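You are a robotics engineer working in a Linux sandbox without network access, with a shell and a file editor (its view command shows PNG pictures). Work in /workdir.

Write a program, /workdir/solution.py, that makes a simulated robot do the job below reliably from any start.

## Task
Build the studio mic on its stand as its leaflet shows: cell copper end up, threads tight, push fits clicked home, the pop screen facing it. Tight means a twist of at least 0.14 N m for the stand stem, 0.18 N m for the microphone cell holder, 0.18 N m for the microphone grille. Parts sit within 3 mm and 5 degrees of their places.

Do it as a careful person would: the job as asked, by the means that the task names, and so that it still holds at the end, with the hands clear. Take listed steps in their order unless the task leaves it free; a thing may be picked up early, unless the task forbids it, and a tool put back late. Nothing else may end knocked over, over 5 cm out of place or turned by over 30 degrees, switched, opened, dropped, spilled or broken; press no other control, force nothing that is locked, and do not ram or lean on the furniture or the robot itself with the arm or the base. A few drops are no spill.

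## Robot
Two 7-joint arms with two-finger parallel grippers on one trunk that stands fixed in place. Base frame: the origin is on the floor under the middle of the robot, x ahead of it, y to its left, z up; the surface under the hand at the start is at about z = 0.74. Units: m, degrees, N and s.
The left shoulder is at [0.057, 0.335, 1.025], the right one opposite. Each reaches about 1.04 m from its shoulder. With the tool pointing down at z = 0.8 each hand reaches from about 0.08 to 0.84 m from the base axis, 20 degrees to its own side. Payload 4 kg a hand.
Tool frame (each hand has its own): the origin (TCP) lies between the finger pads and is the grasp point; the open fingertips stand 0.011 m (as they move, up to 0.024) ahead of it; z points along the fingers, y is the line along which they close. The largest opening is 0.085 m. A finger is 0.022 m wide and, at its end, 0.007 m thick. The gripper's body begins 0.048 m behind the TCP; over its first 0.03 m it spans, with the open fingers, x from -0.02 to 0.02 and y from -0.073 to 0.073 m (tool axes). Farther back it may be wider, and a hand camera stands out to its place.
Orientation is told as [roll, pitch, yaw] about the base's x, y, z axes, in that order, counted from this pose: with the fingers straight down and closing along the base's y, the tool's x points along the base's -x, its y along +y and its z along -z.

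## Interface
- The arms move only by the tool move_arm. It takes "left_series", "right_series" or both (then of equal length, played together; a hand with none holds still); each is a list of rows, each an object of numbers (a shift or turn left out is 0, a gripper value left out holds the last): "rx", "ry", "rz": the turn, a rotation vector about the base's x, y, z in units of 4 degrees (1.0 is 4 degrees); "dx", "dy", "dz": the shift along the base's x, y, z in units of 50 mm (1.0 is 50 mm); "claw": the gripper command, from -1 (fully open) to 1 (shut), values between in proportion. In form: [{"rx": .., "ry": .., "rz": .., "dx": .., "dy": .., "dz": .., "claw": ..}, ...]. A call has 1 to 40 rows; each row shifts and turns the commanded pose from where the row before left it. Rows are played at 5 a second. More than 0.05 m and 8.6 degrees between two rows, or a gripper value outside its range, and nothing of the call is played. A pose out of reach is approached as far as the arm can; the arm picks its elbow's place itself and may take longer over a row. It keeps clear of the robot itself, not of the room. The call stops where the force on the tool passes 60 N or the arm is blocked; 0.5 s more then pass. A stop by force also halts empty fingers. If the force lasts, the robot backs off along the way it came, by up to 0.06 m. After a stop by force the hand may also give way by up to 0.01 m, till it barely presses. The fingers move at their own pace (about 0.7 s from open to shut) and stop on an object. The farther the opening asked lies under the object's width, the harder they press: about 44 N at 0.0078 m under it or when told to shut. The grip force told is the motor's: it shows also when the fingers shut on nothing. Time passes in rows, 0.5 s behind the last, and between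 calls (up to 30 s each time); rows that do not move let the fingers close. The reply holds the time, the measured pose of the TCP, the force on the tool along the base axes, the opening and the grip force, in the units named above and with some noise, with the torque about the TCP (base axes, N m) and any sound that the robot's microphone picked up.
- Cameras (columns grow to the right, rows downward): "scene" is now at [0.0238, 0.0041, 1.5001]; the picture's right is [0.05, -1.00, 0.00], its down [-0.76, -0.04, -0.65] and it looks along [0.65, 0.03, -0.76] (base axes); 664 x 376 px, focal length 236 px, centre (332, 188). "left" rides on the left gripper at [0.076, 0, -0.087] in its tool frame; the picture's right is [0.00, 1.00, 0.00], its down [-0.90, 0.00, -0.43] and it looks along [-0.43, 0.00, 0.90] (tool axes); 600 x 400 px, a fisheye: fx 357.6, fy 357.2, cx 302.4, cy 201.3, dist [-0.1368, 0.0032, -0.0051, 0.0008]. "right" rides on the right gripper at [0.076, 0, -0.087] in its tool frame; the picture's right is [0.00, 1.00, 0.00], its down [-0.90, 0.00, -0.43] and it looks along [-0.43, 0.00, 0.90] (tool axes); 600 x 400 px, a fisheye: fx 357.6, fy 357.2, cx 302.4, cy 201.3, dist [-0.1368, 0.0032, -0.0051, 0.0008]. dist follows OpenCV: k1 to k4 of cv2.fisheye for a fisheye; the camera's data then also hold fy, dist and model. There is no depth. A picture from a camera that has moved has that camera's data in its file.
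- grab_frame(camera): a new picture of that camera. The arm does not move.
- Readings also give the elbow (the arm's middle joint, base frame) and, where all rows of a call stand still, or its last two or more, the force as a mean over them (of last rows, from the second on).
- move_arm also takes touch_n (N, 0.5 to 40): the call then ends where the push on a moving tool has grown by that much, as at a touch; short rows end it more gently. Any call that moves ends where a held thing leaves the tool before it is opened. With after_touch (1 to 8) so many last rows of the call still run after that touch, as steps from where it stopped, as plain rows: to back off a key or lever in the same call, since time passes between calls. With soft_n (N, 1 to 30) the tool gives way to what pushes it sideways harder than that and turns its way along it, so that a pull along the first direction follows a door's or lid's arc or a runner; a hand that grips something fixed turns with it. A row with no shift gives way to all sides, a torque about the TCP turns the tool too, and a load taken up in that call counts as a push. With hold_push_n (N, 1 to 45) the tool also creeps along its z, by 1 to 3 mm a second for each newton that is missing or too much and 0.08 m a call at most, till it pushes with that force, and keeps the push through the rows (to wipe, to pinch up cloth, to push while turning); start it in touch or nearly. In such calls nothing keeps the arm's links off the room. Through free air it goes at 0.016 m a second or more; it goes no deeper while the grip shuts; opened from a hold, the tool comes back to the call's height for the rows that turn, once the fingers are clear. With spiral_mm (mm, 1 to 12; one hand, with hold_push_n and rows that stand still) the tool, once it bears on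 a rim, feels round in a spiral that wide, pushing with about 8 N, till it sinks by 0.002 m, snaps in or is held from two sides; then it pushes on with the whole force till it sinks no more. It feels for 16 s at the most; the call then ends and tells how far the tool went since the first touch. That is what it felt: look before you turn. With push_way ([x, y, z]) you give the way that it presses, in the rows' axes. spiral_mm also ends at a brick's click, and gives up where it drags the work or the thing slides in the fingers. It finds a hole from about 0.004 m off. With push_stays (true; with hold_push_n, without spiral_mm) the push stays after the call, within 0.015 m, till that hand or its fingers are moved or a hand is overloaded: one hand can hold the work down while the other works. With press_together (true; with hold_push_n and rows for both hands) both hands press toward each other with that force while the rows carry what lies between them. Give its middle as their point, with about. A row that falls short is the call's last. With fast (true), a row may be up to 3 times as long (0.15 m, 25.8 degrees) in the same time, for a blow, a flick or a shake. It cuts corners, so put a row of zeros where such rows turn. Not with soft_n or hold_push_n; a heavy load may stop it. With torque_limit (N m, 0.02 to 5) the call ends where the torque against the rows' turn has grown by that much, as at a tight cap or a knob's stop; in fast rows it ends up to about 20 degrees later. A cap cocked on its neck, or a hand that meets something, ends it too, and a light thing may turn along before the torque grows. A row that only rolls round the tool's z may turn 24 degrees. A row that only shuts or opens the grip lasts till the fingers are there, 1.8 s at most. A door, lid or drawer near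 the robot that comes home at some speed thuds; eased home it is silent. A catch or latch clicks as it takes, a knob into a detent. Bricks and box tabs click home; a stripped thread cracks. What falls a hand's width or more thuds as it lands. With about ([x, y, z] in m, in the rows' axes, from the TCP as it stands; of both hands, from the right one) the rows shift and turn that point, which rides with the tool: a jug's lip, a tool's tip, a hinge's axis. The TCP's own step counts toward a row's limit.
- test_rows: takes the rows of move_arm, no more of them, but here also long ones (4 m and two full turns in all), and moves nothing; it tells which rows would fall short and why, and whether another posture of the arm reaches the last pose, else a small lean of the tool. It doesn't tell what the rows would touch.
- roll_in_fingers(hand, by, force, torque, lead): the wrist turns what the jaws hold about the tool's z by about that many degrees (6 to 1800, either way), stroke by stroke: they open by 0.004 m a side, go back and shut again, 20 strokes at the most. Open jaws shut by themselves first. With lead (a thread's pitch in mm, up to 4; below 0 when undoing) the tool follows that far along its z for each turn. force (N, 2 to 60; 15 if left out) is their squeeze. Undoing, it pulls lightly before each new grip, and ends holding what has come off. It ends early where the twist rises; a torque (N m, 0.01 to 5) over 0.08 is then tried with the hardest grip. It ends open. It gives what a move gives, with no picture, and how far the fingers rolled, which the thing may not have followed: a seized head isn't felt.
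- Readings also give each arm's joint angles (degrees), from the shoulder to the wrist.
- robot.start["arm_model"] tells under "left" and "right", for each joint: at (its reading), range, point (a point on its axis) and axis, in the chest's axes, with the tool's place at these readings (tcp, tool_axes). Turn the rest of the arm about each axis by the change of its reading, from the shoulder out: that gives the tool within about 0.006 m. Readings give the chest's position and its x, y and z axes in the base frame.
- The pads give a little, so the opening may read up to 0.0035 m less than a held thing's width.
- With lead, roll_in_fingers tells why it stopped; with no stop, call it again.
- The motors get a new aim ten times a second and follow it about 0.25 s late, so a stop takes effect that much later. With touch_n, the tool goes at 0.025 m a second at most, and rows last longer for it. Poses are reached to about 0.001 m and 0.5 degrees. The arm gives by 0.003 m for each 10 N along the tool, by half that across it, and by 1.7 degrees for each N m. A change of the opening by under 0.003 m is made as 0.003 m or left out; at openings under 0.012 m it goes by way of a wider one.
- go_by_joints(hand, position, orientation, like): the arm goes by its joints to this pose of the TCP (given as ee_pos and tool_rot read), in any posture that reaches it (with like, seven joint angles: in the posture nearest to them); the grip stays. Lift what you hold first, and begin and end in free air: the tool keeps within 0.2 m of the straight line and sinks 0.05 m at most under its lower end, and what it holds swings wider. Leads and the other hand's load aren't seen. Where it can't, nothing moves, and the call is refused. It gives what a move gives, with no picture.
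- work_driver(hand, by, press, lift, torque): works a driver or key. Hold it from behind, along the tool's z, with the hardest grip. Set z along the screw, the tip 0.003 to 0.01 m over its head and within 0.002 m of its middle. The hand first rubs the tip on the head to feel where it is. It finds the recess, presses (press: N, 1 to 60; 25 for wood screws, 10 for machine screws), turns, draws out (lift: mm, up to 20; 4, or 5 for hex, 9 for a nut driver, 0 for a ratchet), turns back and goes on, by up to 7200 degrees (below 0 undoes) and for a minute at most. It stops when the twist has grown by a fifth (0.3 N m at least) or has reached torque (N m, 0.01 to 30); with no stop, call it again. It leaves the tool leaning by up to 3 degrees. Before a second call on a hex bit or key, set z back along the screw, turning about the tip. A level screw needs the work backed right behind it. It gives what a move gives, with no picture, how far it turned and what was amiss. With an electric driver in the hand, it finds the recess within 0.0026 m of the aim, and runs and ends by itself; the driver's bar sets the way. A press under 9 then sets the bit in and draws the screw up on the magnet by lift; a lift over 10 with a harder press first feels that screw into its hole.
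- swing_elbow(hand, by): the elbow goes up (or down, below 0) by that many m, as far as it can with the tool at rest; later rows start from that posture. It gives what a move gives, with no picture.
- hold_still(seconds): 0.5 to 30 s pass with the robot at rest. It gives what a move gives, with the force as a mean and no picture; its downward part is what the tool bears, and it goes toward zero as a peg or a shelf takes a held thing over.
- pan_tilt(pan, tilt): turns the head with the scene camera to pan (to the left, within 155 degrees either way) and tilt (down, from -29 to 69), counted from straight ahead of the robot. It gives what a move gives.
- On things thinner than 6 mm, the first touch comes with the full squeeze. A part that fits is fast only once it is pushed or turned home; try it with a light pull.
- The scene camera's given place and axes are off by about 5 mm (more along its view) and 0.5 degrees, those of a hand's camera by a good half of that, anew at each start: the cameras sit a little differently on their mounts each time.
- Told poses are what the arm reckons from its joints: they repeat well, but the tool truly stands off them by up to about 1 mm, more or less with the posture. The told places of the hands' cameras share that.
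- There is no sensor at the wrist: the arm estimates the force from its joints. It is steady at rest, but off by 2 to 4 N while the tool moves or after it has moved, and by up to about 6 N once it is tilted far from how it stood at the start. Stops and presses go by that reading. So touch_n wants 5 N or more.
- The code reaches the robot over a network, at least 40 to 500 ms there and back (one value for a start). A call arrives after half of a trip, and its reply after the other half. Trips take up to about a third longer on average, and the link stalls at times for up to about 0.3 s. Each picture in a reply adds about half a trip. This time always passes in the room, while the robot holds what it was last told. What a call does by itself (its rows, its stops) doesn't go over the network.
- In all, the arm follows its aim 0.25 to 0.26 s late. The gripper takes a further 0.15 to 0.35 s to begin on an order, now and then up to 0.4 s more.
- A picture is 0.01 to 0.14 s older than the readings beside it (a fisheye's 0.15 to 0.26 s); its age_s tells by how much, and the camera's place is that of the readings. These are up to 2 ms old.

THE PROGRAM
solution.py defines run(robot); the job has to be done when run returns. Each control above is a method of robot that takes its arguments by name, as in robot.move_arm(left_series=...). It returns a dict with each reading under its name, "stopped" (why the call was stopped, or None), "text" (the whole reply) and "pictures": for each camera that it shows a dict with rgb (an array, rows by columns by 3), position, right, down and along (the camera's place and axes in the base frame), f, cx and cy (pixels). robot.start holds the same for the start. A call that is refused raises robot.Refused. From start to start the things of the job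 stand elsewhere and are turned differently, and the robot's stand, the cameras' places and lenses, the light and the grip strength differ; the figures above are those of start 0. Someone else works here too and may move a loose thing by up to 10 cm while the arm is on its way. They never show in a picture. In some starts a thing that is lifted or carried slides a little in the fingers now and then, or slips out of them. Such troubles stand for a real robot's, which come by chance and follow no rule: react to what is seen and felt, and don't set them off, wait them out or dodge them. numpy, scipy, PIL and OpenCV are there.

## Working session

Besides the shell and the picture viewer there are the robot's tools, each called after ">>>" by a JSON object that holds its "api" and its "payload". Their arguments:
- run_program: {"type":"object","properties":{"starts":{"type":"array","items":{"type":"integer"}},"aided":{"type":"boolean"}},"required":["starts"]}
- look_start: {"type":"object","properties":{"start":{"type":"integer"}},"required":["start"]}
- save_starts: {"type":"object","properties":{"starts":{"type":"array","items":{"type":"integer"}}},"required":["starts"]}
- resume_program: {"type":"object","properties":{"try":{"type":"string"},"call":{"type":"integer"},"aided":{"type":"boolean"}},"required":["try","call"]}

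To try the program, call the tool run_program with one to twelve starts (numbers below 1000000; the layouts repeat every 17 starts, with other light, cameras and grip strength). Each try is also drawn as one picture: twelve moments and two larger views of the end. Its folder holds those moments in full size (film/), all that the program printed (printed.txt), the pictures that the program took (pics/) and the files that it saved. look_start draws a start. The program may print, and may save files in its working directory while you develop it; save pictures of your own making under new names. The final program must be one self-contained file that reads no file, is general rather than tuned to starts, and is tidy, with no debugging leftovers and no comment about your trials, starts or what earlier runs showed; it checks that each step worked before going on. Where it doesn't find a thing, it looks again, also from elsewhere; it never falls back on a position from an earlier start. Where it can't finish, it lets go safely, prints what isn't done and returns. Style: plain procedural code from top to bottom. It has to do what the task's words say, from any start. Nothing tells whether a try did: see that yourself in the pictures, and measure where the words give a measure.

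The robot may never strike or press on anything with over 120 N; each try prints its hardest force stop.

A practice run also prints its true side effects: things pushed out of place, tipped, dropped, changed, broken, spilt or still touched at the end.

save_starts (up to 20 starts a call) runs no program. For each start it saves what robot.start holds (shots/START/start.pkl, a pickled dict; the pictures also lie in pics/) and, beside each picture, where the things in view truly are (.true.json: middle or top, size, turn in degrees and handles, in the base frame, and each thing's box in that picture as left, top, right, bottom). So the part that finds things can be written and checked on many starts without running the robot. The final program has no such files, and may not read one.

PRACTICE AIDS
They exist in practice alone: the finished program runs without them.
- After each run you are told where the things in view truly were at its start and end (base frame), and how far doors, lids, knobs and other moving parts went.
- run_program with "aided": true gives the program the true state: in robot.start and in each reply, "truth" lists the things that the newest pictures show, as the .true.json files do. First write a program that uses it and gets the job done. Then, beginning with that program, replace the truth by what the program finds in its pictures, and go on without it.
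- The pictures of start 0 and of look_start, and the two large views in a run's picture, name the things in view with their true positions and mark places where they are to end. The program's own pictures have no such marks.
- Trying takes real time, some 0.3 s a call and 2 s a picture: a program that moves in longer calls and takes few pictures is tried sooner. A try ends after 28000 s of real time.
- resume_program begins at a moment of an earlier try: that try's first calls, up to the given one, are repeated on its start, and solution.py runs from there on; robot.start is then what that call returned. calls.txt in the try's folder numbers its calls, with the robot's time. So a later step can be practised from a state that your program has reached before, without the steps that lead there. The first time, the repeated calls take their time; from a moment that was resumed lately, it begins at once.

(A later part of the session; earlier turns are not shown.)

```bash
cd /workdir; cat src/a_head.py src/e_find.py
```

```text
"""Builds the studio microphone on its stand, part by part in the order of its leaflet.

Every part is a stack of rings round one axis. The hand cameras find these shapes on the table, a
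hand stands the part up and takes it from above, lines it up with the stand in one picture and
sets it on by touch. Lengths are in metres and angles in degrees, but in the tables, which are in mm.
"""
import itertools
import re

import cv2
import numpy as np
from scipy import ndimage
from scipy.spatial.transform import Rotation

MM = 1e-3
UP = np.array([0.0, 0.0, 1.0])
FLAT = np.array([1.0, 1.0, 0.0])
TABLE = 0.74

SIDE = {'left': 1, 'right': -1}
SHOULDER = {hand: np.array([0.06, 0.33 * side, 1.025]) for hand, side in SIDE.items()}
UPPER_ARM, FOREARM, WRIST = 0.4208, 0.3143, 0.3096

NOW = {}      # the robot and its newest readings
THINGS = {}   # name: where its foot is, the way its axis points, and its rings
MOUNT = {}    # camera: how far it sits off its given place (mm) and axes (degrees)

# Rings from the foot up: from, to, radius, bore (below 0: open at the bottom only), colour.
RINGS = {
    'base': ((0, 15, 62, 0, 'dark'), (15, 18, 58, 0, 'dark'), (18, 28, 3.7, 0, 'metal')),
    'pin': ((6, 13, 2.8, 0, 'metal'),),
    'stem': ((0, 22, 13, -4, 'dark'), (22, 48, 3.7, 0, 'metal')),
    'spacer': ((0, 8, 15, 4.5, 'gold'),),
    'damper': ((0, 8, 19, 4.5, 'orange'),),
    'holder': ((0, 18, 21, -3.5, 'metal'), (18, 24, 18.3, 0, 'metal'), (24, 60, 10.3, 7.5, 'dark')),
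    'cell': ((0, 33, 7, 0, 'dark'), (33, 48, 7, 0, 'copper'), (48, 49, 6.5, 0, 'metal')),
    'sleeve': ((0, 66, 21, 18.6, 'blue'),),
    'preamp': ((0, 5.5, 18, 0, 'metal'), (5.5, 11.5, 21, 0, 'metal'), (11.5, 29, 16.4, 0, 'metal'),
               (29, 30.5, 14, 0, 'green'), (30.5, 37, 2.6, 0, 'gold')),
    'capsule': ((0, 9, 12.2, -2.8, 'metal'), (9, 22, 12.4, 0, 'gold')),
    'ring': ((0, 8, 21.5, 17, 'red'),),
    'liner': ((0, 29, 16, -13, 'yellow'),),
    'grille': ((0, 9, 21, -16.5, 'metal'), (9, 47, 21, 0, 'metal')),
    'screen': ((0, 20, 9, 0, 'dark'), (20, 130, 4, 0, 'metal')),
    'disc': ((-2.8, 2.8, 37.5, 0, 'dark'),),
    'fallen disc': ((-2.8, 2.8, 37, 0, 'dark'),),
}

BEVEL = 0.2

# The colour that gives a thing away, and the slopes of its axis at which it can rest.
LOOKS = {
    'base': ('dark', (90,)), 'damper': ('orange', (90, 0)), 'ring': ('red', (90, 0)),
    'preamp': ('green', (90, 28, -14, -62)), 'sleeve': ('blue', (90, 0)), 'liner': ('yellow', (90, 0, -90)),
    'disc': ('dark', (0,)), 'holder': ('dark', (90, 0, -14, -90)), 'stem': ('dark', (90, 0)), 'spacer': ('gold', (90,)),
    'capsule': ('gold', (90, 0, -90)), 'grille': ('metal', (90, 0, -90)), 'cell': ('dark', (90, 0, -90)),
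    'fallen disc': ('dark', (90, 72, 50, 25, 0)),
}

# Logarithms of red over green and of blue over green, with the table's colour taken for white.
HUES = {'gold': (0.14, -0.7), 'yellow': (0.01, -0.38), 'orange': (0.57, -0.58), 'copper': (0.32, -0.33),
        'red': (0.62, 0.03), 'blue': (-0.43, 0.65), 'green': (-0.66, -0.22)}
CUES = [*range(8), 'dark', 'metal', 'table', *HUES]
SURE, PLAIN = 0.55, 0.62                   # likeness from which a thing counts as seen, and as plain to see
STANDING = (5, 5, 0.01, 0.01, 0.01, 10)    # play of a thing on the table, in mm and degrees
LOOSE = (5, 5, 5, 8, 8, 8)                 # the same for a thing that may lean on another
GRIPPED = (0.7, 0.4, 0.01, 0.02, 0.02, 0.02)

# In the leaflet's order. seat: its foot above the table when home; hold: the fingertips above
# its foot; proud: how far above the seat it may stop when set on; feel: the opening at which
# the fingertips bear on its top; twist: N m for a thread.
PARTS = {
    'stem': dict(seat=18, hold=4, proud=7, feel=0, twist=0.25),
    'spacer': dict(seat=40, hold=2, proud=4, feel=16),
    'damper': dict(seat=48, hold=2, proud=4, feel=16),
    'holder': dict(seat=56, hold=3, proud=7, feel=13, twist=0.3),
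    'cell': dict(seat=81, hold=38, proud=10, feel=0),
    'sleeve': dict(seat=74, hold=40, proud=3.7, feel=32, clicks=True),
    'preamp': dict(seat=134.5, hold=13, proud=3.5, feel=16, clicks=True),
    'capsule': dict(seat=165, hold=8, proud=3.5, feel=0, clicks=True),
    'ring': dict(seat=146, hold=1.5, proud=19, feel=37),
    'liner': dict(seat=164, hold=16, proud=4, feel=0),
    'grille': dict(seat=154, hold=12, proud=5.5, feel=13, twist=0.28),
    'screen': dict(seat=18, hold=2),
}
TRIES = 10
PLATE = 18 * MM
PIN_CIRCLE = 46 * MM
RING_WIDTH = 43 * MM
DISC_HEIGHT = 169 * MM

WORK_AREA = ((0.26, 0.92), (-0.42, 0.46))
MAP_CORNER, MAP_CELL, MAP_SHAPE = np.array([0.26, -0.62]), 2.5 * MM, (300, 500)
MARGINS = (15 * MM, 7.5 * MM, 2.5 * MM)
PARK = {'left': np.array([0.33, 0.31, 1.08, 0, 0, -40]), 'right': np.array([0.33, -0.44, 1.08, 0, 0, 20])}
# For the left hand, and mirrored for the right one: x, y, lean and bearing.
VIEWPOINTS = ((0.46, 0.06, 0, -90), (0.64, 0.14, 0, -100), (0.7, 0.28, 15, -10), (0.62, 0.14, 0, 70),
              (0.47, 0.27, 0, 110))
QUARTER_TURNS = np.outer([90, -90, 60, -60], [0, 0, 0, 0, 0, 1])
BUILT = []    # the parts that are home
ROOM = {}     # heights and bulky things, on the map's cells
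HELD = {}     # the hand, the name, and the thing in the tool frame


# ---------------------------------------------------------------- finding things

def point_on(thing, height):
    """The point of a thing's axis that is so many mm from its foot."""
    return thing['foot'] + thing['axis'] * height * MM


def middle(thing):
    return point_on(thing, (thing['rings'][0][0] + thing['rings'][-1][1]) / 2)


def extent(thing):
    """About how far the thing reaches out from its middle along the table."""
    half = (thing['rings'][-1][1] - thing['rings'][0][0]) / 2 * length(thing['axis'][:2])
    return np.hypot(half, max(ring[2] for ring in thing['rings'])) * MM


def likeness(thing, views, shifts=np.zeros((1, 3))):
    """How well (0 to 1) edges and colours agree with the thing, at each of these shifts."""
    found, seen = np.zeros((2, 2, len(shifts)))
    for view in views:
        edges, _, normals, worth = outline(thing, view)
        faces, colours, areas = skin(thing, view)
        for colour in set(colours):
            areas[colours == colour] /= np.sqrt(areas[colours == colour].sum())
        groups = ((edges, np.rint(bearing(normals) / 22.5).astype(int) % 8, worth),
                  (faces, [CUES.index(colour) for colour in colours], areas))
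        for group, (points, cues, weights) in enumerate(groups):
            pixels = project(view, points)
            slopes = (project(view, points + np.eye(3)[:, None] * MM) - pixels) / MM
            rows, columns = pixel_index(view, pixels + np.tensordot(shifts, slopes, 1))
            weights = weights / max(weights.sum(), 1e-9)
            found[group] += view['cues'][cues, rows, columns] @ weights / 255
            seen[group] += view['open'][rows, columns] @ weights
    return np.sqrt((found / np.maximum(seen, 0.7)).prod(0))


def best_views(views, point, count):
    """The nearest of the views that show a point and its surroundings."""
    around = point + towards(np.arange(0, 360, 60)) * 20 * MM
    showing = [view for view in views if in_view(view, around).mean() > 0.6]
    if 'disc' in THINGS and point[2] < THINGS['disc']['foot'][2] - 0.07:
        showing = [view for view in showing if hidden_by(THINGS['disc'], view['position'], around).mean() < 0.4]
    return sorted(showing, key=lambda view: length(view['position'] - point) / view['focal'][0])[:count]


def scan(thing, views, reach):
    """The thing at the place within reach (mm along x, y, z) where it agrees best, with that likeness."""
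    count = 8 if all(reach) else 15
    shifts = grid(*[np.linspace(-side, side, count if side else 1) for side in reach]).reshape(-1, 3) * MM
    scores = likeness(thing, views, shifts)
    return dict(thing, foot=thing['foot'] + shifts[scores.argmax()], likeness=scores.max())


def resting(name, site, slope, heading):
    """The thing at rest on the height of the site, its telltale ring over that site."""
    rise, run = np.sin(np.radians(slope)), np.cos(np.radians(slope))
    axis = towards(heading) * run + UP * rise
    lowest = min(height * rise - ring[2] * run for ring in RINGS[name] for height in ring[:2])
    telltale = np.mean([ring[:2] for ring in RINGS[name] if ring[4] == LOOKS[name][0]])
    return make_thing(name, site - (axis * FLAT * telltale + UP * lowest) * MM, axis)


def cue_share(views, points, cue):
    """How much of a cue the views that show these points see there."""
    indices = [pixel_index(view, project(view, points)) for view in views]
    found = sum(view['cues'][CUES.index(cue)][index] / 255 for view, index in zip(views, indices))
    return found / (sum(view['open'][index] for view, index in zip(views, indices)) + 0.1 * len(views))


def covered(views, cells):
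    """For upright columns of cells: how surely a thing is there, which hides the table behind and under it."""
    hiding = (1 - cue_share(views, cells, 'table')) ** 3
    return np.minimum(hiding, ndimage.maximum_filter(hiding[..., :1], 3))


def without_known(view):
    """The view with everything blanked out that is known, but for the base's plate."""
    mask = view['open'].astype(np.uint8)
    for name, thing in THINGS.items():
        for ring in thing['rings'][2 * (name == 'base'):]:
            blank(mask, view, solid_points(dict(thing, rings=[ring]), 5), 2)
    return dict(view, open=mask > 0, cues=view['cues'] * mask)


def sites(name, views):
    """The places that show most of a thing's colour, with table round them."""
    columns = grid(*[np.arange(a, b, 5 * MM) for a, b in ROOM['area']], TABLE + np.array([6, 18, 30, 42]) * MM)
    cells, colour = columns[:, :, 0] * FLAT + UP * TABLE, LOOKS[name][0]
    radius = max(ring[2] for ring in RINGS[name] if ring[4] == colour)
    strength = cue_share(views, columns, colour) * covered(views, columns)
    strength = cv2.GaussianBlur(strength, (0, 0), 1 if name == 'disc' else radius / 9).max(2)
    strength *= ramp(cv2.GaussianBlur(cue_share(views, cells, 'table'), (0, 0), 6 + radius / 10), -0.05, 0.7)
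    if name == 'disc':
        strength *= cue_share(views, cells + UP * 175 * MM, colour) ** 3
    if name != 'base':
        strength[ROOM['bulky'][map_index(cells)]] = 0
        strength[length(cells - THINGS['base']['foot']) < 68 * MM] *= 0.15 if colour in ('dark', 'metal') else 3
    while strength.max() > 0.04:
        site = cells.reshape(-1, 3)[strength.argmax()]
        strength[length(cells - site) < (radius + 14) * MM] = 0
        floor = PLATE * (name != 'base' and length(site - THINGS['base']['foot']) < 58 * MM)
        if name == 'disc':
            floor += (144 if ROOM['heights'][map_index(site)] > 0 else 132) * MM
        yield site + UP * floor


def most_like(things, count=1):
    return sorted(things, key=lambda thing: -thing['likeness'])[:count]


def can_lie(part):
    """Tells whether a part is about at the height of the table or the base, and not inside of something else."""
    points = solid_points(part, 4)
    inside = np.any([is_inside(other, points) for other in THINGS.values()], axis=0)
    overlap = max(inside.mean(), ROOM['bulky'][map_index(points)].mean())
    return -4 * MM < points[:, 2].min() - TABLE < 32 * MM and overlap < 0.3


def judged(name, thing, views, play):
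    """The thing fitted to the views, with its likeness."""
    fit([thing], views, play)
    if play is LOOSE and abs(thing['axis'][2]) > 0.98:
        return judged(name, dict(thing, axis=UP * np.sign(thing['axis'][2])), views, STANDING)
    trust = (0.6 + 0.08 * min(len(views), 4) if play is LOOSE else 1) * (name not in PARTS or can_lie(thing))
    return dict(thing, likeness=trust * likeness(thing, views)[0])


def at_rest(name, views):
    """Guesses at a thing that rests on the table or on the base, site by site."""
    for site in itertools.islice(sites(name, [without_known(view) for view in views]), 12):
        near = best_views(views, site + UP * 20 * MM, 5)
        guesses = []
        for slope in LOOKS[name][1]:
            postures = [resting(name, site, slope, heading) for heading in range(0, 1 if abs(slope) == 90 else 360, 12)]
            guesses += most_like([scan(thing, near[:3], 14 * FLAT) for thing in postures], 2)
        yield [judged(name, thing, near, STANDING) for thing in guesses if thing['likeness'] > 0.3]


def astray(name, views):
    """Guesses at a part in any posture, wherever one of its colours shows: it may have fallen against something."""
    cells = grid(*[np.arange(a, b, 6 * MM) for a, b in ROOM['area']], TABLE + np.arange(6, 72, 6) * MM)
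    rest = [without_known(view) for view in views]
    free = covered(rest, cells) * ~ROOM['bulky'][map_index(cells)]
    for gap in (5 * MM, 30 * MM):
        free[cv2.dilate(ROOM['heights'], round_brush(gap))[map_index(cells)] > 0] *= 0.3
    dark, off_base = cue_share(rest, cells, 'dark'), length((cells - THINGS['base']['foot']) * FLAT) > 66 * MM
    slopes = range(-90 * (len(RINGS[name]) > 1 or name == 'liner'), 91, 18)
    axes = [towards(heading) * np.cos(slope) + UP * np.sin(slope) for slope in np.radians(slopes)
            for heading in np.linspace(0, 360, int(20 * np.cos(slope)) + 1, endpoint=False)]
    heights = {ring[4]: np.mean(ring[:2]) for ring in sorted(RINGS[name], key=lambda ring: ring[1] - ring[0])}
    strengths = {colour: ndimage.gaussian_filter(free * (dark * off_base if colour == 'dark' else
                                                         cue_share(rest, cells, colour) * (1 - dark) ** 2), 0.8)
                 for colour in heights}
    for _, (colour, strength) in itertools.product(range(4), strengths.items()):
        site = cells.reshape(-1, 3)[strength.argmax()]
        strength[length((cells - site) * FLAT) < 25 * MM] = 0
        near = best_views(views, site, 5)
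        postures = [make_thing(name, site - axis * heights[colour] * MM, axis) for axis in axes]
        guesses = [scan(thing, near[:3], (10, 10, 10)) for thing in postures]
        yield [judged(name, thing, near, LOOSE) for thing in most_like(guesses, 6) if thing['likeness'] > 0.3]


def find(name, views, thorough=False):
    """Looks for a thing in these views and notes its place; tells whether it is there.

    A part that is not plain to see is left to the thorough search, for which the others should be known.
    """
    best, needed = {'likeness': 0}, SURE if thorough or name not in PARTS else PLAIN
    for guesses in itertools.chain(at_rest(name, views), astray(name, views) if thorough else ()):
        best = most_like([best, *guesses])[0]
        if best['likeness'] > 0.72:
            break
    if best['likeness'] > needed:
        THINGS[name] = best
    return best['likeness'] > needed


def find_pin(views, near=0.0, spread=180):
    """The base's pin for the pop screen, which is on a circle round the stud, at about this bearing; or None."""
    base = THINGS['base']
    centre, best = base['foot'] + UP * PLATE, {'likeness': 0}
    for angle in near + np.arange(-spread, spread + 1, 4):
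        pin = make_thing('pin', centre + towards(angle) * PIN_CIRCLE)
        ends = np.array([point_on(pin, 3), point_on(pin, 13)])
        unhidden = [view for view in views if not hidden_by(base, view['position'], ends, -3).any()]
        showing = best_views(unhidden, centre, 5)
        best = most_like([best, dict(scan(pin, showing, 2 * FLAT), views=showing)])[0]
    if best['likeness'] < 0.25:
        return None
    fit([best], best.pop('views'), STANDING, (3, 2, 1.5))
    return best


def disc_of(screen):
    return make_thing('disc', screen['foot'] + screen['axis'] * DISC_HEIGHT, screen['face'])


def screen_of(disc, axis):
    return dict(make_thing('screen', disc['foot'] - axis * DISC_HEIGHT, axis), face=disc['axis'])


def find_screen(views):
    """The pop screen stands under its disc; if it has fallen, its rod runs from the disc along the table."""
    THINGS.pop('screen', None)
    if 'disc' in THINGS and THINGS['disc']['foot'][2] > TABLE + 0.1:
        fit([THINGS['disc']], views, (5, 5, 3, 0.5, 0.5, 10))
        THINGS['screen'] = screen_of(THINGS['disc'], UP)
        board = (length((map_cells() - THINGS['screen']['foot']) * FLAT) < 0.11) & ~ROOM['bulky']
        ROOM['heights'][board] = np.minimum(ROOM['heights'][board], 25 * MM)
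    elif find('fallen disc', views):
        disc = THINGS['disc'] = THINGS.pop('fallen disc')
        fit([disc], views, LOOSE, others=[THINGS['base']])
        axes = [axis for axis in towards(np.arange(0, 360, 2)) @ thing_axes(disc).T if abs(axis[2]) < 0.4]
        rods = [scan(screen_of(disc, axis), best_views(views, disc['foot'] - axis * 0.12, 4), 14 * FLAT)
                for axis in axes]
        screen = screen_of(disc, unit(disc['foot'] - middle(most_like(rods)[0])))
        fit([screen], views, LOOSE, others=[THINGS['base'], disc])
        if likeness(screen, best_views(views, middle(screen), 5))[0] > 0.7 * SURE:
            THINGS['screen'] = screen


# ---------------------------------------------------------------- the map of what is in the way

def map_index(points):
    index = np.rint((points[..., :2] - MAP_CORNER) / MAP_CELL).astype(int)
    return np.clip(index[..., 0], 0, MAP_SHAPE[0] - 1), np.clip(index[..., 1], 0, MAP_SHAPE[1] - 1)


def map_cells():
    x, y = (corner + np.arange(count) * MAP_CELL for corner, count in zip(MAP_CORNER, MAP_SHAPE))
    return grid(x, y, [TABLE])[:, :, 0]


def round_brush(radius):
    return cv2.getStructuringElement(cv2.MORPH_ELLIPSE, (2 * round(radius / MAP_CELL) + 1,) * 2)


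def map_room(views):
    """Maps how high things may stand: all space is taken but that through which a camera sees bare table."""
    bare = []
    for view in views:
        table = cv2.medianBlur(view['cues'][CUES.index('table')], 5) // 128
        _, patches, sizes, _ = cv2.connectedComponentsWithStats(table)
        bare.append((table > 0) & (sizes[patches, cv2.CC_STAT_AREA] > 1500))
    cells = map_cells()[::2, ::2]
    heights, taken = np.zeros(cells.shape[:2], np.float32), np.ones(cells.shape[:2], bool)
    for height in np.arange(0, 0.3, 0.01):
        indices = [pixel_index(view, project(view, cells[taken] + UP * height)) for view in views]
        showing = sum(view['open'][index] for view, index in zip(views, indices))
        taken[taken] = sum(mask[index] for mask, index in zip(bare, indices)) < 1 + (showing > 3) * (height == 0)
        heights[taken] = height + 0.01
    heights[taken] = 1
    # The leaflets lean back, which cannot be seen against the table.
    rows = np.arange(len(cells))[:, None]
    last_bare = np.maximum.accumulate(np.where(heights == 0, rows, -1))
    paper = (cv2.blur(cue_share(views, cells, 'metal'), (15, 15)) > 0.15) & (last_bare >= 0)
    paper &= cv2.dilate(cv2.erode(heights, np.ones((11, 23))), np.ones((15, 25))) > 0
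    heights[paper] = np.minimum((rows - last_bare) * 2 * MAP_CELL * 2.6, np.minimum(heights, 0.28))[paper]
    heights = cv2.dilate(heights.repeat(2, 0).repeat(2, 1), np.ones((2, 2)), anchor=(0, 0))
    walled = (np.median(heights[40:180], axis=0) > 0.5) & (map_cells()[0, :, 1] > 0.35)
    ROOM['wall'] = map_cells()[0, walled, 1].min(initial=0.7)
    ROOM['bulky'] = cv2.dilate(cv2.erode(heights, round_brush(0.033)), round_brush(0.036)) > 0
    front = grid(np.arange(0.16, WORK_AREA[0][0], 5 * MM), np.arange(-0.3, 0.3, 0.02), [TABLE])[:, :, 0]
    edge = front[cue_share(views, front, 'table').mean(1) > 0.6, 0, 0].min(initial=WORK_AREA[0][0])
    ROOM.update(heights=heights, mapped=set(PARTS), area=((edge, WORK_AREA[0][1]), WORK_AREA[1]))


def unmap(name):
    """Takes the base or a part off the room's map, since it will not stay where it is."""
    around = length((map_cells() - middle(THINGS[name])) * FLAT) < extent(THINGS[name]) + 10 * MM
    ROOM['bulky'][around & (name == 'base')] = False
    ROOM['heights'][around & ~ROOM['bulky']] = 0
    ROOM['mapped'].discard(name)


def solid_points(thing, spacing):
    blocks = []
    for low, high, radius, _, _ in thing['rings']:
        block = box_points([(-radius, radius), (-radius, radius), (low, high)], spacing)
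        block[:, :2] *= radius / np.maximum(length(block[:, :2]), radius)[:, None]
        blocks.append(block)
    return thing['foot'] + np.vstack(blocks) @ thing_axes(thing).T * MM


def obstacles(without=()):
    """For each of MARGINS: the heights that a hand has to stay above, and the points of the slender pop screen."""
    heights, slender = ROOM['heights'].copy(), np.zeros((0, 3))
    for name, thing in dict(THINGS, pin='base' not in without and NOW['pin']).items():
        if name in without or not thing:
            continue
        if name in ('screen', 'disc'):
            slender = np.vstack([slender, solid_points(thing, 12)])
        else:
            points = solid_points(thing, 2)
            np.maximum.at(heights, map_index(points), points[:, 2] - TABLE)
    grown = [cv2.dilate(heights, round_brush(margin)) for margin in MARGINS]
    return [dict(heights=TABLE + heights + margin * (heights > 0.02), slender=slender, margin=margin)
            for heights, margin in zip(grown, MARGINS)]
```

```bash
cd /workdir; cat src/d_vision.py; ls dev; ls runs/072_start141 | head; ls runs/072_start141/pics | head -30
```

```text
# ---------------------------------------------------------------- cameras

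def camera_frame(view):
    """Where the camera truly is, and its axes."""
    mount = MOUNT[view['camera']]
    return view['position'] + view['axes'] @ mount[:3] * MM, view['axes'] @ turned(mount[3:])


def project(view, points):
    eye, axes = camera_frame(view)
    seen = (points - eye) @ axes
    angle = np.minimum(np.arctan2(length(seen[..., :2]), seen[..., 2]), 1.35)
    if view['distortion'] is None:
        radius = np.tan(angle)
    else:
        radius = angle * np.polyval([*view['distortion'][::-1], 1], angle ** 2)
    return unit(seen[..., :2]) * radius[..., None] * view['focal'] + view['centre']


def pixel_index(view, pixels):
    """Rows and columns; what lies outside of the picture falls on its rim, which is never open."""
    rows, columns = view['open'].shape
    whole = (pixels + 0.5).astype(int)
    return np.clip(whole[..., 1], 0, rows - 1), np.clip(whole[..., 0], 0, columns - 1)


def in_view(view, points):
    return view['open'][pixel_index(view, project(view, points))]


def grid(*ranges):
    return np.stack(np.meshgrid(*ranges, indexing='ij'), axis=-1)


def box_points(box, spacing):
    return grid(*[np.linspace(a, b, int(abs(b - a) / spacing) + 2) for a, b in box]).reshape(-1, 3)


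def blank(mask, view, points, rim):
    hull = cv2.convexHull(project(view, points).astype(np.int32))
    cv2.fillConvexPoly(mask, hull, 0)
    cv2.polylines(mask, [hull], True, 0, rim)


def open_pixels(view, shape, held):
    """The part of a picture that neither the lens's rim nor the camera's own hand, with what it holds, hides."""
    mask = np.zeros(shape, np.uint8)
    mask[3:-3, 3:-3] = 1
    hand = view['camera']
    if hand in SIDE:
        mask[length(grid(*map(np.arange, shape)) - view['centre'][::-1]) > 0.93 * view['focal'][0]] = 0
        pose = pose_now(hand)
        blocks = [box_points(box, 10 * MM) for box in hand_boxes(opening_now(hand))[:9]]
        for block in blocks + ([solid_points(held, 7)] if held else []):
            blank(mask, view, pose[:3] + block @ tool_axes(pose).T, 5)
    return mask > 0


def ramp(value, zero, one):
    return np.clip((value - zero) / (one - zero), 0, 1)


def cue_maps(rgb):
    """For each of CUES, how much every pixel shows of it: edges in eight directions, then colours."""
    tone = np.log(rgb)
    red, blue, light = tone[..., 0] - tone[..., 1], tone[..., 2] - tone[..., 1], tone[..., 1]
    right, down = (cv2.Sobel(tone, -1, dx, 1 - dx, scale=1 / 8) for dx in (1, 0))
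    power = (right ** 2 + down ** 2).sum(2) + 1e-9
    cosine, sine = (right ** 2 - down ** 2).sum(2) / power, 2 * (right * down).sum(2) / power
    steep = np.sqrt(power)
    edge = ramp(steep, 0.015, 0.06) * ramp(steep / cv2.dilate(steep, np.ones((3, 3))), 0.6, 0.9)
    maps = [cv2.dilate(edge * ramp(cosine * x + sine * y, 0.3, 0.85), np.ones((2, 2)))
            for x, y, _ in towards(np.arange(8) * 45).tolist()]
    grey = ramp(np.hypot(red + 0.04, 0.6 * (blue - 0.07)), 0.2, 0.1)
    plain = ramp(np.hypot(red + 0.02 * light, blue - 0.03 * light), 0.07, 0.03)
    maps += [grey * ramp(2 * blue - light, 0.45, 0.8),
             grey * (1 - 0.8 * plain * ramp(abs(light), 0.35, 0.15)) * ramp(light, -1.3, -0.7),
             plain * ramp(abs(light + 0.3), 0.8, 0.6)]
    for colour, hue in HUES.items():
        x, y = (np.array(hue) / np.dot(hue, hue)).tolist()
        maps.append(ramp(abs(red * x + blue * y - 1), 0.6, 0.25) * ramp(abs(red * y - blue * x), 0.3, 0.1))
        if colour == 'gold':
            maps[-1] = np.maximum(maps[-1], 0.6 * ramp(light, 0.3, 0.45))
    return (np.array(maps) * 255).astype(np.uint8)


def make_view(camera, picture, held=None):
    """A picture with its camera's data and its colours as multiples of the table's."""
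    axes = Rotation.from_matrix(np.array([picture[key] for key in ('right', 'down', 'along')]).T)
    view = {'camera': camera, 'position': np.array(picture['position']), 'axes': axes.as_matrix(),
            'focal': np.array([picture['f'], picture.get('fy', picture['f'])]),
            'centre': np.array([picture['cx'], picture['cy']]), 'distortion': picture.get('dist')}
    rgb = cv2.GaussianBlur(picture['rgb'].astype(np.float32), (0, 0), 0.7) + 8
    view['open'] = open_pixels(view, rgb.shape[:2], held)
    table = box_points([(0.25, 0.78), (-0.33, 0.43), (TABLE, TABLE)], 10 * MM)
    table = table[in_view(view, table)]
    sample = rgb[pixel_index(view, project(view, table))] if len(table) > 200 else rgb[view['open']]
    view['rgb'] = rgb / np.median(sample, axis=0)
    view['cues'] = cue_maps(view['rgb']) * view['open']
    return view


# ---------------------------------------------------------------- the shapes of things

def make_thing(name, foot, axis=UP):
    return {'rings': RINGS[name], 'foot': np.array(foot, float), 'axis': np.array(axis, float)}


def thing_axes(thing):
    axis = thing['axis']
    across = unit(np.cross([0, 1, 0] if abs(axis[2]) > 0.7 else UP, axis))
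    return np.array([across, np.cross(axis, across), axis]).T


def ring_hits(thing, eye, points, slack=0.0):
    """Where the rays from the eye (0) through the points (1) meet each ring, shrunk by slack (mm)."""
    axes = thing_axes(thing) / MM
    start, ray = (eye - thing['foot']) @ axes, (points - eye) @ axes + 1e-9
    speed = length(ray[:, :2]) ** 2
    nearest = -ray[:, :2] @ start[:2] / speed
    miss = start[:2] @ start[:2] - nearest ** 2 * speed
    low, high, radius, bore = np.array([ring[:4] for ring in thing['rings']]).T[..., None]
    outer, inner = (np.sqrt(np.maximum(r ** 2 - miss, 0) / speed)
                    for r in (radius - slack, (bore + slack) * (bore > 0)))
    faces = (np.array([low + slack / 2, high - slack / 2]) - start[2]) / ray[:, 2]
    enter, leave = np.maximum(faces.min(0), nearest - outer), np.minimum(faces.max(0), nearest + outer)
    enter = np.where(abs(enter - nearest) < inner, nearest + inner, enter)
    return np.where((enter < leave) & (enter > 0), enter, np.inf)


def hidden_by(thing, eye, points, slack=0.4):
    return ring_hits(thing, eye, points, slack).min(0) < 1


def is_inside(thing, points):
    local = (points - thing['foot']) @ thing_axes(thing) / MM
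    height, radius = local[:, 2], length(local[:, :2])
    return np.any([(height > low + 1) & (height < high - 1) & (radius < outer - 1) & (radius > bore)
                   for low, high, outer, bore, _ in thing['rings']], axis=0)


def colours_behind(thing, eye, points):
    hits = ring_hits(thing, eye, points)
    return np.where(np.isfinite(hits.min(0)), np.array([ring[4] for ring in thing['rings']])[hits.argmin(0)], '')


def outline(thing, view):
    """Points on the edges that the thing shows, their pixels, the way across each edge, and its worth."""
    axes, eye = thing_axes(thing), camera_frame(view)[0]
    local_eye = (eye - thing['foot']) @ axes / MM
    points, tangents = [], []
    for low, high, radius, bore, _ in thing['rings']:
        rim = radius - BEVEL
        for height, r in ((low + BEVEL, rim), (high - BEVEL, rim), (low, abs(bore)), (high, bore)):
            if r > 0:
                around = towards(np.linspace(0, 360, int(min(2 * r + 6, 96)), endpoint=False))
                points.append(around * r + UP * height)
                tangents.append(around[:, [1, 0, 2]] * [-1, 1, 0])
        if length(local_eye[:2]) > radius:
            heights = np.arange(low + 1.5, high - 1, 2.5)[:, None]
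            for sign in (1, -1):
                angle = bearing(local_eye) + sign * np.degrees(np.arccos(radius / length(local_eye[:2])))
                points.append(towards(angle) * radius + UP * heights)
                tangents.append(UP + 0 * heights)
    points, tangents = thing['foot'] + np.vstack(points) @ axes.T * MM, np.vstack(tangents) @ axes.T
    across = np.cross(tangents, unit(eye - points))
    one, other = (colours_behind(thing, eye, points + unit(across) * step * MM) for step in (0.7, -0.7))
    worth = length(across) * np.where(one != other, 1, 0.35 * (one != 'dark'))
    shown = ~hidden_by(thing, eye, points) & (worth > 0.1)
    points, tangents = points[shown], tangents[shown]
    pixels = project(view, points)
    return points, pixels, unit(project(view, points + tangents * 1e-4) - pixels)[:, ::-1] * [1, -1], worth[shown]


def skin(thing, view):
    """Points on the faces that the thing shows, their colours, and the area that each stands for."""
    axes, eye = thing_axes(thing), camera_frame(view)[0]
    around = towards(np.arange(0, 360, 30))
    points, normals, colours = [], [], []
    for low, high, radius, bore, colour in thing['rings']:
        for share in (0.27, 0.73):
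            points.append(around * radius + UP * (low + share * (high - low)))
            normals.append(around * 2 * radius * (high - low))
            for height, sign, inner in ((low, -1, abs(bore)), (high, 1, max(bore, 0))):
                r = inner + share * (radius - inner)
                points.append(around * r + UP * height)
                normals.append(0 * around + UP * sign * 2 * r * (radius - inner))
        colours += [colour] * 6 * len(around)
    points = thing['foot'] + np.vstack(points) @ axes.T * MM
    areas = (np.vstack(normals) @ axes.T * unit(eye - points)).sum(1)
    shown = (areas > 0) & ~hidden_by(thing, eye, points)
    return points[shown], np.array(colours)[shown], areas[shown]


# ---------------------------------------------------------------- fitting shapes to edges

def nearest_edges(view, pixels, normals, reach):
    """How far along each normal the picture has an edge, and how clear it is (0 to 1)."""
    steps = np.arange(-reach - 1, reach + 1.01, 0.5)
    line = (pixels[:, None] + normals[:, None] * steps[:, None]).astype(np.float32)
    profile = cv2.remap(view['rgb'], line, None, cv2.INTER_CUBIC, borderMode=cv2.BORDER_REPLICATE)
    slope = length(profile[:, 2:] - profile[:, :-2])
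    peaks = slope[:, 1:-1] * (slope[:, 1:-1] >= slope[:, 2:]) * (slope[:, 1:-1] > slope[:, :-2])
    peaks /= np.sqrt(length(profile[:, 2:-2]))
    best = (np.minimum(peaks, 0.08 + 0.3 * peaks) * np.exp(-(steps[2:-2] / reach) ** 2)).argmax(1)
    each = np.arange(len(best))
    before, at, after = (slope[each, best + k] for k in range(3))
    between = 0.25 * (before - after) / np.minimum(before - 2 * at + after, -1e-6)
    return steps[best + 2] + np.clip(between, -0.5, 0.5), np.clip(peaks[each, best] / 0.08 - 0.3, 0, 1)


def edge_equations(thing, view, reach, others):
    """Linear equations in the thing's and the camera's shift (mm) and turn (degrees)."""
    points, pixels, normals, worth = outline(thing, view)
    eye, axes = camera_frame(view)
    shown = view['open'][pixel_index(view, pixels)]
    for other in others:
        shown &= ~hidden_by(other, eye, points, -0.7)
    if shown.sum() < 6:
        return np.zeros((0, 12)), np.zeros(0), np.zeros(0)
    points, pixels, normals = points[shown], pixels[shown], normals[shown]
    slopes = ((project(view, points[:, None] + np.eye(3) * 1e-5) - pixels[:, None]) * normals[:, None]).sum(2)
    shift, turn = slopes * 100, np.radians(slopes * 1e5)
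    rows = np.c_[shift, np.cross(points - thing['foot'], turn), -shift @ axes, np.cross(eye - points, turn) @ axes]
    offsets, clearness = nearest_edges(view, pixels, normals, reach)
    return rows, offsets, clearness * worth[shown]


def fit(things, views, play, reaches=(5, 3, 2, 1.5), calibrate=False, others=()):
    """Moves the things till their outlines lie on the edges in the views.

    play tells how far they may be off: along x, y, z in mm and about them in degrees. With
    calibrate, the cameras' mounts are fitted as well. others may hide the things.
    """
    cameras = list(MOUNT)
    slack = np.r_[np.tile(play, len(things)), np.tile(np.repeat([3, 0.3], 3), len(cameras))]
    moved = np.r_[np.zeros(6 * len(things)), *MOUNT.values()]
    free = slice(None if calibrate else 6 * len(things))
    for reach in reaches:
        blocks = []
        for (number, thing), view in itertools.product(enumerate(things), views):
            rows, offsets, clearness = edge_equations(thing, view, reach, others)
            block = np.zeros((len(rows), len(things) + len(cameras), 6))
            block[:, number], block[:, len(things) + cameras.index(view['camera'])] = rows[:, :6], rows[:, 6:]
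            blocks.append((block.reshape(len(rows), len(moved))[:, free], offsets, clearness))
        rows, offsets, clearness = map(np.concatenate, zip(*blocks))
        step = np.zeros(len(moved))
        for scale in (1, 0.5, 0.3, 0.3):
            weighted = rows.T * clearness / (1 + ((offsets - rows @ step[free]) / (scale * reach)) ** 2)
            step[free] = np.linalg.solve(weighted @ rows + np.diag(slack[free] ** -2.0),
                                         weighted @ offsets - (moved / slack ** 2)[free])
        moved += step
        for thing, change in zip(things, step.reshape(-1, 6)):
            thing.update(foot=thing['foot'] + change[:3] * MM, axis=turned(change[3:]) @ thing['axis'])
        MOUNT.update(zip(cameras, moved.reshape(-1, 6)[len(things):].copy()))
data.py
drops.py
e1.py
e10.py
e11.py
e12.py
e13.py
e14.py
e15.py
e2.py
e3.py
e4.py
e5.py
e6.py
e7.py
e8.py
e9.py
ed.py
geo.py
hooks.py
ih.py
lib0.py
log.py
maps.py
moved.py
p1.py
p2.py
p3.py
rd.py
s1.py
s2.py
sm.py
sv.py
t1.py
t10.py
t2.py
t3.py
t4.py
t5.py
t6.py
t7.py
t8.py
t9.py
tc.py
tt.py
vis0.py
calls.txt
film
film.png
pics
printed.txt
solution.py
000_left.json
000_left.png
000_right.json
000_right.png
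000_scene.json
000_scene.png
015_right.json
015_right.png
019_right.json
019_right.png
024_right.json
024_right.png
029_right.json
029_right.png
032_right.json
032_right.png
041_left.json
041_left.png
045_left.json
045_left.png
050_left.json
050_left.png
055_left.json
055_left.png
058_left.json
058_left.png
066_left.json
066_left.png
079_left.json
079_left.png
```

```bash
cd /workdir; cat dev/sv.py; cat dev/log.py | head -60; cat dev/rd.py | head -60; head -70 runs/072_start141/calls.txt | cut -c1-150 | tail -20
```

```text
"""sv.py run state first_call : repeats the survey that follows a saved state"""
import sys,time; sys.path.insert(0,'dev')
from data import *
def load(r,state):
    st=pickle.load(open(glob.glob(f'runs/{r}/state_{state}.pkl')[0],'rb'))
    for a,b in zip((s.THINGS,s.MOUNT,s.ROOM,s.HELD,s.BUILT,s.NOW),st): a.clear(); a.extend(b) if a is s.BUILT else a.update(b)
    s.ROOM.setdefault('mapped',set()); s.ROOM.setdefault('area',((0.2,0.92),s.WORK_AREA[1])); s.RINGS['base']=s.THINGS['base']['rings']
def views_after(r,n0,count=10):
    now={};T={};V=[]
    for n,name,kw,rd,p in records('runs/'+r):
        now.update(rd); addtruth(T,rd)
        if n>n0 and p and name=='grab_frame':
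            (c,pic),=p.items()
            if abs(now[c+'_ee_pos'][2]-1.03)>.004:
                if V: break
                continue
            pic['rgb']=cv2.imread('runs/%s/c%04d.png'%(r,n))[:,:,::-1]; s.NOW.update(now); V.append(dict(s.make_view(c,pic),n=n,pic=pic['rgb']))
            if len(V)==count: break
    return V,T
def zooms(V,point,things,half=40,Z=3,k=4):
    ims=[]
    for v in s.best_views(V,point,k):
        c=s.project(v,point[None])[0].astype(int); im=cv2.getRectSubPix(np.ascontiguousarray(v['pic'][:,:,::-1]),(2*half+1,)*2,tuple(map(float,c))); im=cv2.resize(cv2.normalize(im,None,0,255,cv2.NORM_MINMAX),None,fx=Z,fy=Z,interpolation=cv2.INTER_CUBIC)
        for th in things:
            for p in s.outline(th,v)[1]: cv2.circle(im,tuple(((p-c+half+.5)*Z).astype(int).tolist()),0,(0,255,0),-1)
        ims.append(im)
    return np.hstack(ims+[ims[0]*0]*(k-len(ims)))
if __name__=='__main__':
    r,state,name=sys.argv[1:4]; load(r,state); V,T=views_after(r,int(state.split('_')[-1])); s.tour=lambda:V
    t=time.time(); s.survey(); print(len(V),'%.0fs'%(time.time()-t),T[name]['centre'],T[name]['tilt'],T[name]['yaw'])
    ns=[n for n in ([name,'disc'] if name=='screen' else [name]) if n in s.THINGS]
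    for n in ns: th=s.THINGS[n]; print(n,np.round(s.middle(th)*1e3),th['axis'],s.likeness(th,s.best_views(V,s.middle(th),5)))
    cv2.imwrite('v/%s.png'%(sys.argv+['a'])[4],zooms(V,np.array(T[name]['centre']),[s.THINGS[n] for n in ns],*((130,1) if name=='screen' else (40,3))))

class Logged:
    def __init__(s,r):
        s._r=r; s.start=r.start; s.Refused=r.Refused; s._f=open('log.txt','w'); s._n=0; s._all=[]
    def __getattr__(s,name):
        def f(**kw):
            try: r=getattr(s._r,name)(**kw)
            except s._r.Refused as e:
                s._f.write('REFUSED %s %s\n'%(name,e)); s._f.flush(); raise
            s._n+=1
            hs=[h for h in('left','right') if h+'_series' in kw or kw.get('hand')==h]
            std=('time_s','left_','right_','chest','head','left joints','right joints')
            extra=' / '.join(l.split('; the commanded')[0] for l in r['text'].splitlines() if not l.startswith(std))
            o='%d %s %s %s'%(s._n,r.get('time_s',''),name,' '.join('%s=%s'%(k,len(v) if k.endswith('series') else np.round(v,3).tolist() if not isinstance(v,(str,bool)) else v) for k,v in kw.items()))
            for h in hs:
                if h+'_ee_pos' in r: o+=' p%s r%s q%s ey%.2f F%s Mz%s w%s'%(r[h+'_ee_pos'],r[h+'_tool_rot'],np.round(r[h+'_joint angles']).astype(int).tolist(),r[h+'_elbow'][1],r[h+'_wrist_force'],r[h+'_moment'][2],r[h+'_gripper_width'])
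            s._f.write(o.replace(', ',',').replace('_series','')+(' | '+extra if name!='grab_frame' else '')+'\n'); s._f.flush()
            import pickle
            with open('all.pkl','ab') as g: pickle.dump((s._n,name,kw,{k:v for k,v in r.items() if k!='pictures'},{c:{k:v for k,v in p.items() if k!='rgb'} for c,p in r['pictures'].items()}),g)
            for c,p in r['pictures'].items(): cv2.imwrite('c%04d.png'%s._n,p['rgb'][:,:,::-1],[cv2.IMWRITE_PNG_COMPRESSION,1])
            return r
        return f
_run=run
def run(robot): _run(Logged(robot))
import pickle
def load(run):
    out=[]
    with open(f'/workdir/runs/{run}/all.pkl','rb') as f:
        while True:
            try: out.append(pickle.load(f))
            except EOFError: return out
51 101.9 s move_arm
52 103.0 s hold_still
53 103.0 s grab_frame
54 103.9 s move_arm
55 107.7 s move_arm
56 108.5 s move_arm
57 109.3 s move_arm
58 110.0 s move_arm
59 111.4 s move_arm
60 114.0 s move_arm
61 115.8 s move_arm
62 117.2 s move_arm
63 118.3 s hold_still
64 118.3 s grab_frame
65 121.0 s move_arm
66 124.7 s move_arm
67 126.6 s move_arm
68 128.4 s move_arm
69 130.3 s move_arm
70 132.1 s move_arm
```

View /workdir/runs/072_start141/pics/015_right.png

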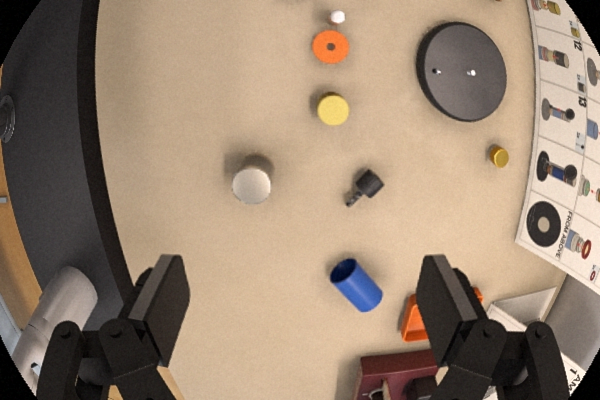

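```bash
cd /workdir; cat dev/data.py | head -60; cat runs/072_start141/pics/015_right.json; cat src/b_geometry.py | head -90; ls runs/072_start141/pics | wc -l
```

```text
import sys,pickle,glob,types,os,cv2,numpy as np
np.set_printoptions(precision=2,suppress=True,linewidth=200)
def load_src():
    m=types.ModuleType('s')
    for f in sorted(glob.glob('/workdir/src/*.py')): exec(compile(open(f).read(),f,'exec'),m.__dict__)
    return m
s=load_src()
SHORT={'preamplifier':'preamp'}
def records(d):
    f=open(d+'/all.pkl','rb')
    while True:
        try: yield pickle.load(f)
        except EOFError: return
def tthing(n,t):
    c=np.array(t['centre']); L=t['size'][2]
    if t['tilt']<45: return s.make_thing(n,np.r_[c[:2],t['foot_top_z'][0]])
    if t['tilt']>135: return s.make_thing(n,np.r_[c[:2],t['foot_top_z'][1]],-s.UP)
    a=s.towards(t['yaw']+(90 if n=='sleeve' else 0)); return s.make_thing(n,c-a*L/2,a)
def tthings(T):
    o={n:tthing(n,t) for n,t in T.items() if n in s.RINGS}
    if 'base' in o: o['pin']=s.make_thing('pin',o['base']['foot']+s.towards(T['base']['yaw']-90)*.046+[0,0,.018])
    if 'screen' in o: o['disc']=s.make_thing('disc',o['screen']['foot']+[0,0,.168],s.towards(T['screen']['yaw']+90))
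    return o
def addtruth(T,r):
    for x in r.get('truth') or []: n=x['name'].split()[-1]; T[SHORT.get(n,n)]=x
def frames(d,upto=10**9):
    """(number, camera, picture, readings, truth)"""
    now={}; T={}
    if os.path.exists(d+'/start.pkl'):
        r=pickle.load(open(d+'/start.pkl','rb')); now.update(r); addtruth(T,r)
        for c,p in r['pictures'].items():
            if c!='scene': yield 0,c,p,dict(now),dict(T)
    for n,name,kw,r,pics in records(d):
        if n>upto: return
        now.update(r); addtruth(T,r)
        for c,p in pics.items():
            p=dict(p,rgb=cv2.imread(d+'/c%04d.png'%n)[:,:,::-1].copy()); yield n,c,p,dict(now),dict(T)
def reset():
    s.THINGS.clear(); s.MOUNT.update({c:np.zeros(6) for c in('left','right','scene')})
def view(f):
    s.NOW.update(f[3]); v=s.make_view(f[1],f[2]); v['raw']=f[2]['rgb']; v['n']=f[0]; return v
def draw(v,things,mask=True):
    im=v['raw'][:,:,::-1].copy()
    if mask: im[~v['open']]=im[~v['open']]//2+np.array([60,0,0],np.uint8)
    for t in things:
        for p in s.outline(t,v)[1]:
            if 0<=p[0]<im.shape[1]-1 and 0<=p[1]<im.shape[0]-1: im[int(p[1]+.5),int(p[0]+.5)]=(0,255,0)
    return im
def zoom(v,things,size=320,pad=.62):
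    uv=np.vstack([s.outline(t,v)[1] for t in things]); c=(uv.min(0)+uv.max(0))/2; k=size/2/((uv.max(0)-uv.min(0)).max()*pad)
    im=cv2.warpAffine(v['raw'][:,:,::-1].copy(),np.array([[k,0,size/2-k*c[0]],[0,k,size/2-k*c[1]]]),(size,size),flags=cv2.INTER_CUBIC)
    for t in things:
        P,uv,_,_=s.outline(t,v); ok=v['open'][s.pixel_index(v,uv)]
        for o in things:
            if o is not t: ok&=~s.hidden_by(o,s.camera_frame(v)[0],P,-.7)
        for p in (uv[ok]-c)*k+size/2: cv2.circle(im,tuple(np.round(p).astype(int)),1,(0,255,0),-1)
    return im
def sheet(L,cols,name='v/a.png',sc=1):
    L=[cv2.resize(i,(int(L[0].shape[1]*sc),int(L[0].shape[0]*sc)),interpolation=cv2.INTER_AREA) for i in L]
    while len(L)%cols: L.append(L[0]*0)
{"position": [0.4594, 0.0163, 1.1161], "right": [1.0, 0.003, 0.0059], "down": [0.0002, -0.9042, 0.4273], "along": [0.0066, -0.4273, -0.9041], "f": 357.6, "cx": 302.4, "cy": 201.3, "fy": 357.2, "dist": [-0.1368, 0.0032, -0.0051, 0.0008], "model": "fisheye", "age_s": 0.185}

# ---------------------------------------------------------------- geometry

def length(vector):
    return np.linalg.norm(vector, axis=-1)


def unit(vector):
    return vector / np.maximum(length(vector), 1e-12)[..., None]


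def wrap(angle):
    return (angle + 180) % 360 - 180


def bearing(vector):
    return np.degrees(np.arctan2(vector[..., 1], vector[..., 0]))


def towards(angle):
    """The level unit vector with this bearing."""
    angle = np.radians(angle)
    return np.stack([np.cos(angle), np.sin(angle), 0 * angle], axis=-1)


def turned(rotation_vector):
    return Rotation.from_rotvec(rotation_vector, degrees=True).as_matrix()


def angle_between(a, b):
    return np.degrees(np.arccos(np.clip(a @ b, -1, 1)))


def tool_axes(pose):
    """A pose is x, y, z, the lean about x and y, and the bearing of the hand's camera side."""
    return turned(pose[..., 3:] * FLAT) @ turned(pose[..., 3:] * UP) * [1, -1, -1]


def make_pose(position, axes):
    lean = unit(np.cross(-UP, axes[:, 2])) * angle_between(-UP, axes[:, 2])
    return np.r_[position, lean[:2], bearing(turned(-lean) @ axes[:, 0])]


def unwound(hand, pose, roll=None):
    """The same pose, its bearing counted in the turn in which the wrist reaches it, or has this roll."""
    near = bearing(pose[:3] - SHOULDER[hand]) - (arm_posture(hand, pose[None])[2][2, 0] if roll is None else roll)
    return np.r_[pose[:5], near + wrap(pose[5] - near)]


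def shifted(pose, shift):
    return pose + np.r_[shift, 0, 0, 0]


def arm_posture(hand, poses):
    """Wrist, elbow and the three wrist angles at these poses, with the elbow as high as it goes."""
    axes = tool_axes(poses)
    wrist = poses[:, :3] - axes[:, :, 2] * WRIST - SHOULDER[hand]
    span, along = length(wrist)[:, None], unit(wrist)
    above = unit(UP - along * along[:, 2:])
    ahead = (UPPER_ARM ** 2 - FOREARM ** 2 + span ** 2) / (2 * span)
    elbow = along * ahead + above * np.sqrt(np.maximum(UPPER_ARM ** 2 - ahead ** 2, 0))
    forearm, hinge = unit(wrist - elbow), np.cross(above, along)
    local = np.stack([np.cross(hinge, forearm), hinge, forearm], axis=1) @ axes
    angles = np.degrees([np.arctan2(local[:, 1, 2], local[:, 0, 2]),
                         np.arccos(np.clip(local[:, 2, 2], -1, 1)),
                         np.arctan2(-local[:, 2, 1], local[:, 2, 0])])
    return wrist + SHOULDER[hand], elbow + SHOULDER[hand], angles


def fingertip(opening):
    """How far the fingertips stand ahead of the TCP."""
    return (23.5 - 12.5 * (max(opening - 0.02, 0) / 0.065) ** 2.2) * MM


def hand_boxes(opening):
    """Boxes in the tool frame, as ranges of x, y and z, that enclose the hand."""
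    gap, end = opening / 2 / MM, fingertip(opening) / MM
    wide = 61 + 0.3 * gap
    boxes = [((-half, half), (side * gap, side * (gap + thick)), (end - back - 19, end - back))
             for half, thick, back in ((11, 8, 0), (11, 15, 19), (18, 32, 38)) for side in (1, -1)]
    boxes += [((-20, 20), (side * 12, side * wide), (-95, end - 57)) for side in (1, -1)]
    boxes += [((-20, 20), (-12, 12), (-78, -48)), ((-54, 38), (-38, 38), (-125, -78)),
              ((62, 100), (-15, 15), (-112, -80)), ((38, 80), (-46, 46), (-168, -132)),
              ((-42, 42), (-42, 42), (-350, -125))]
    return np.array(boxes) * MM
306
```

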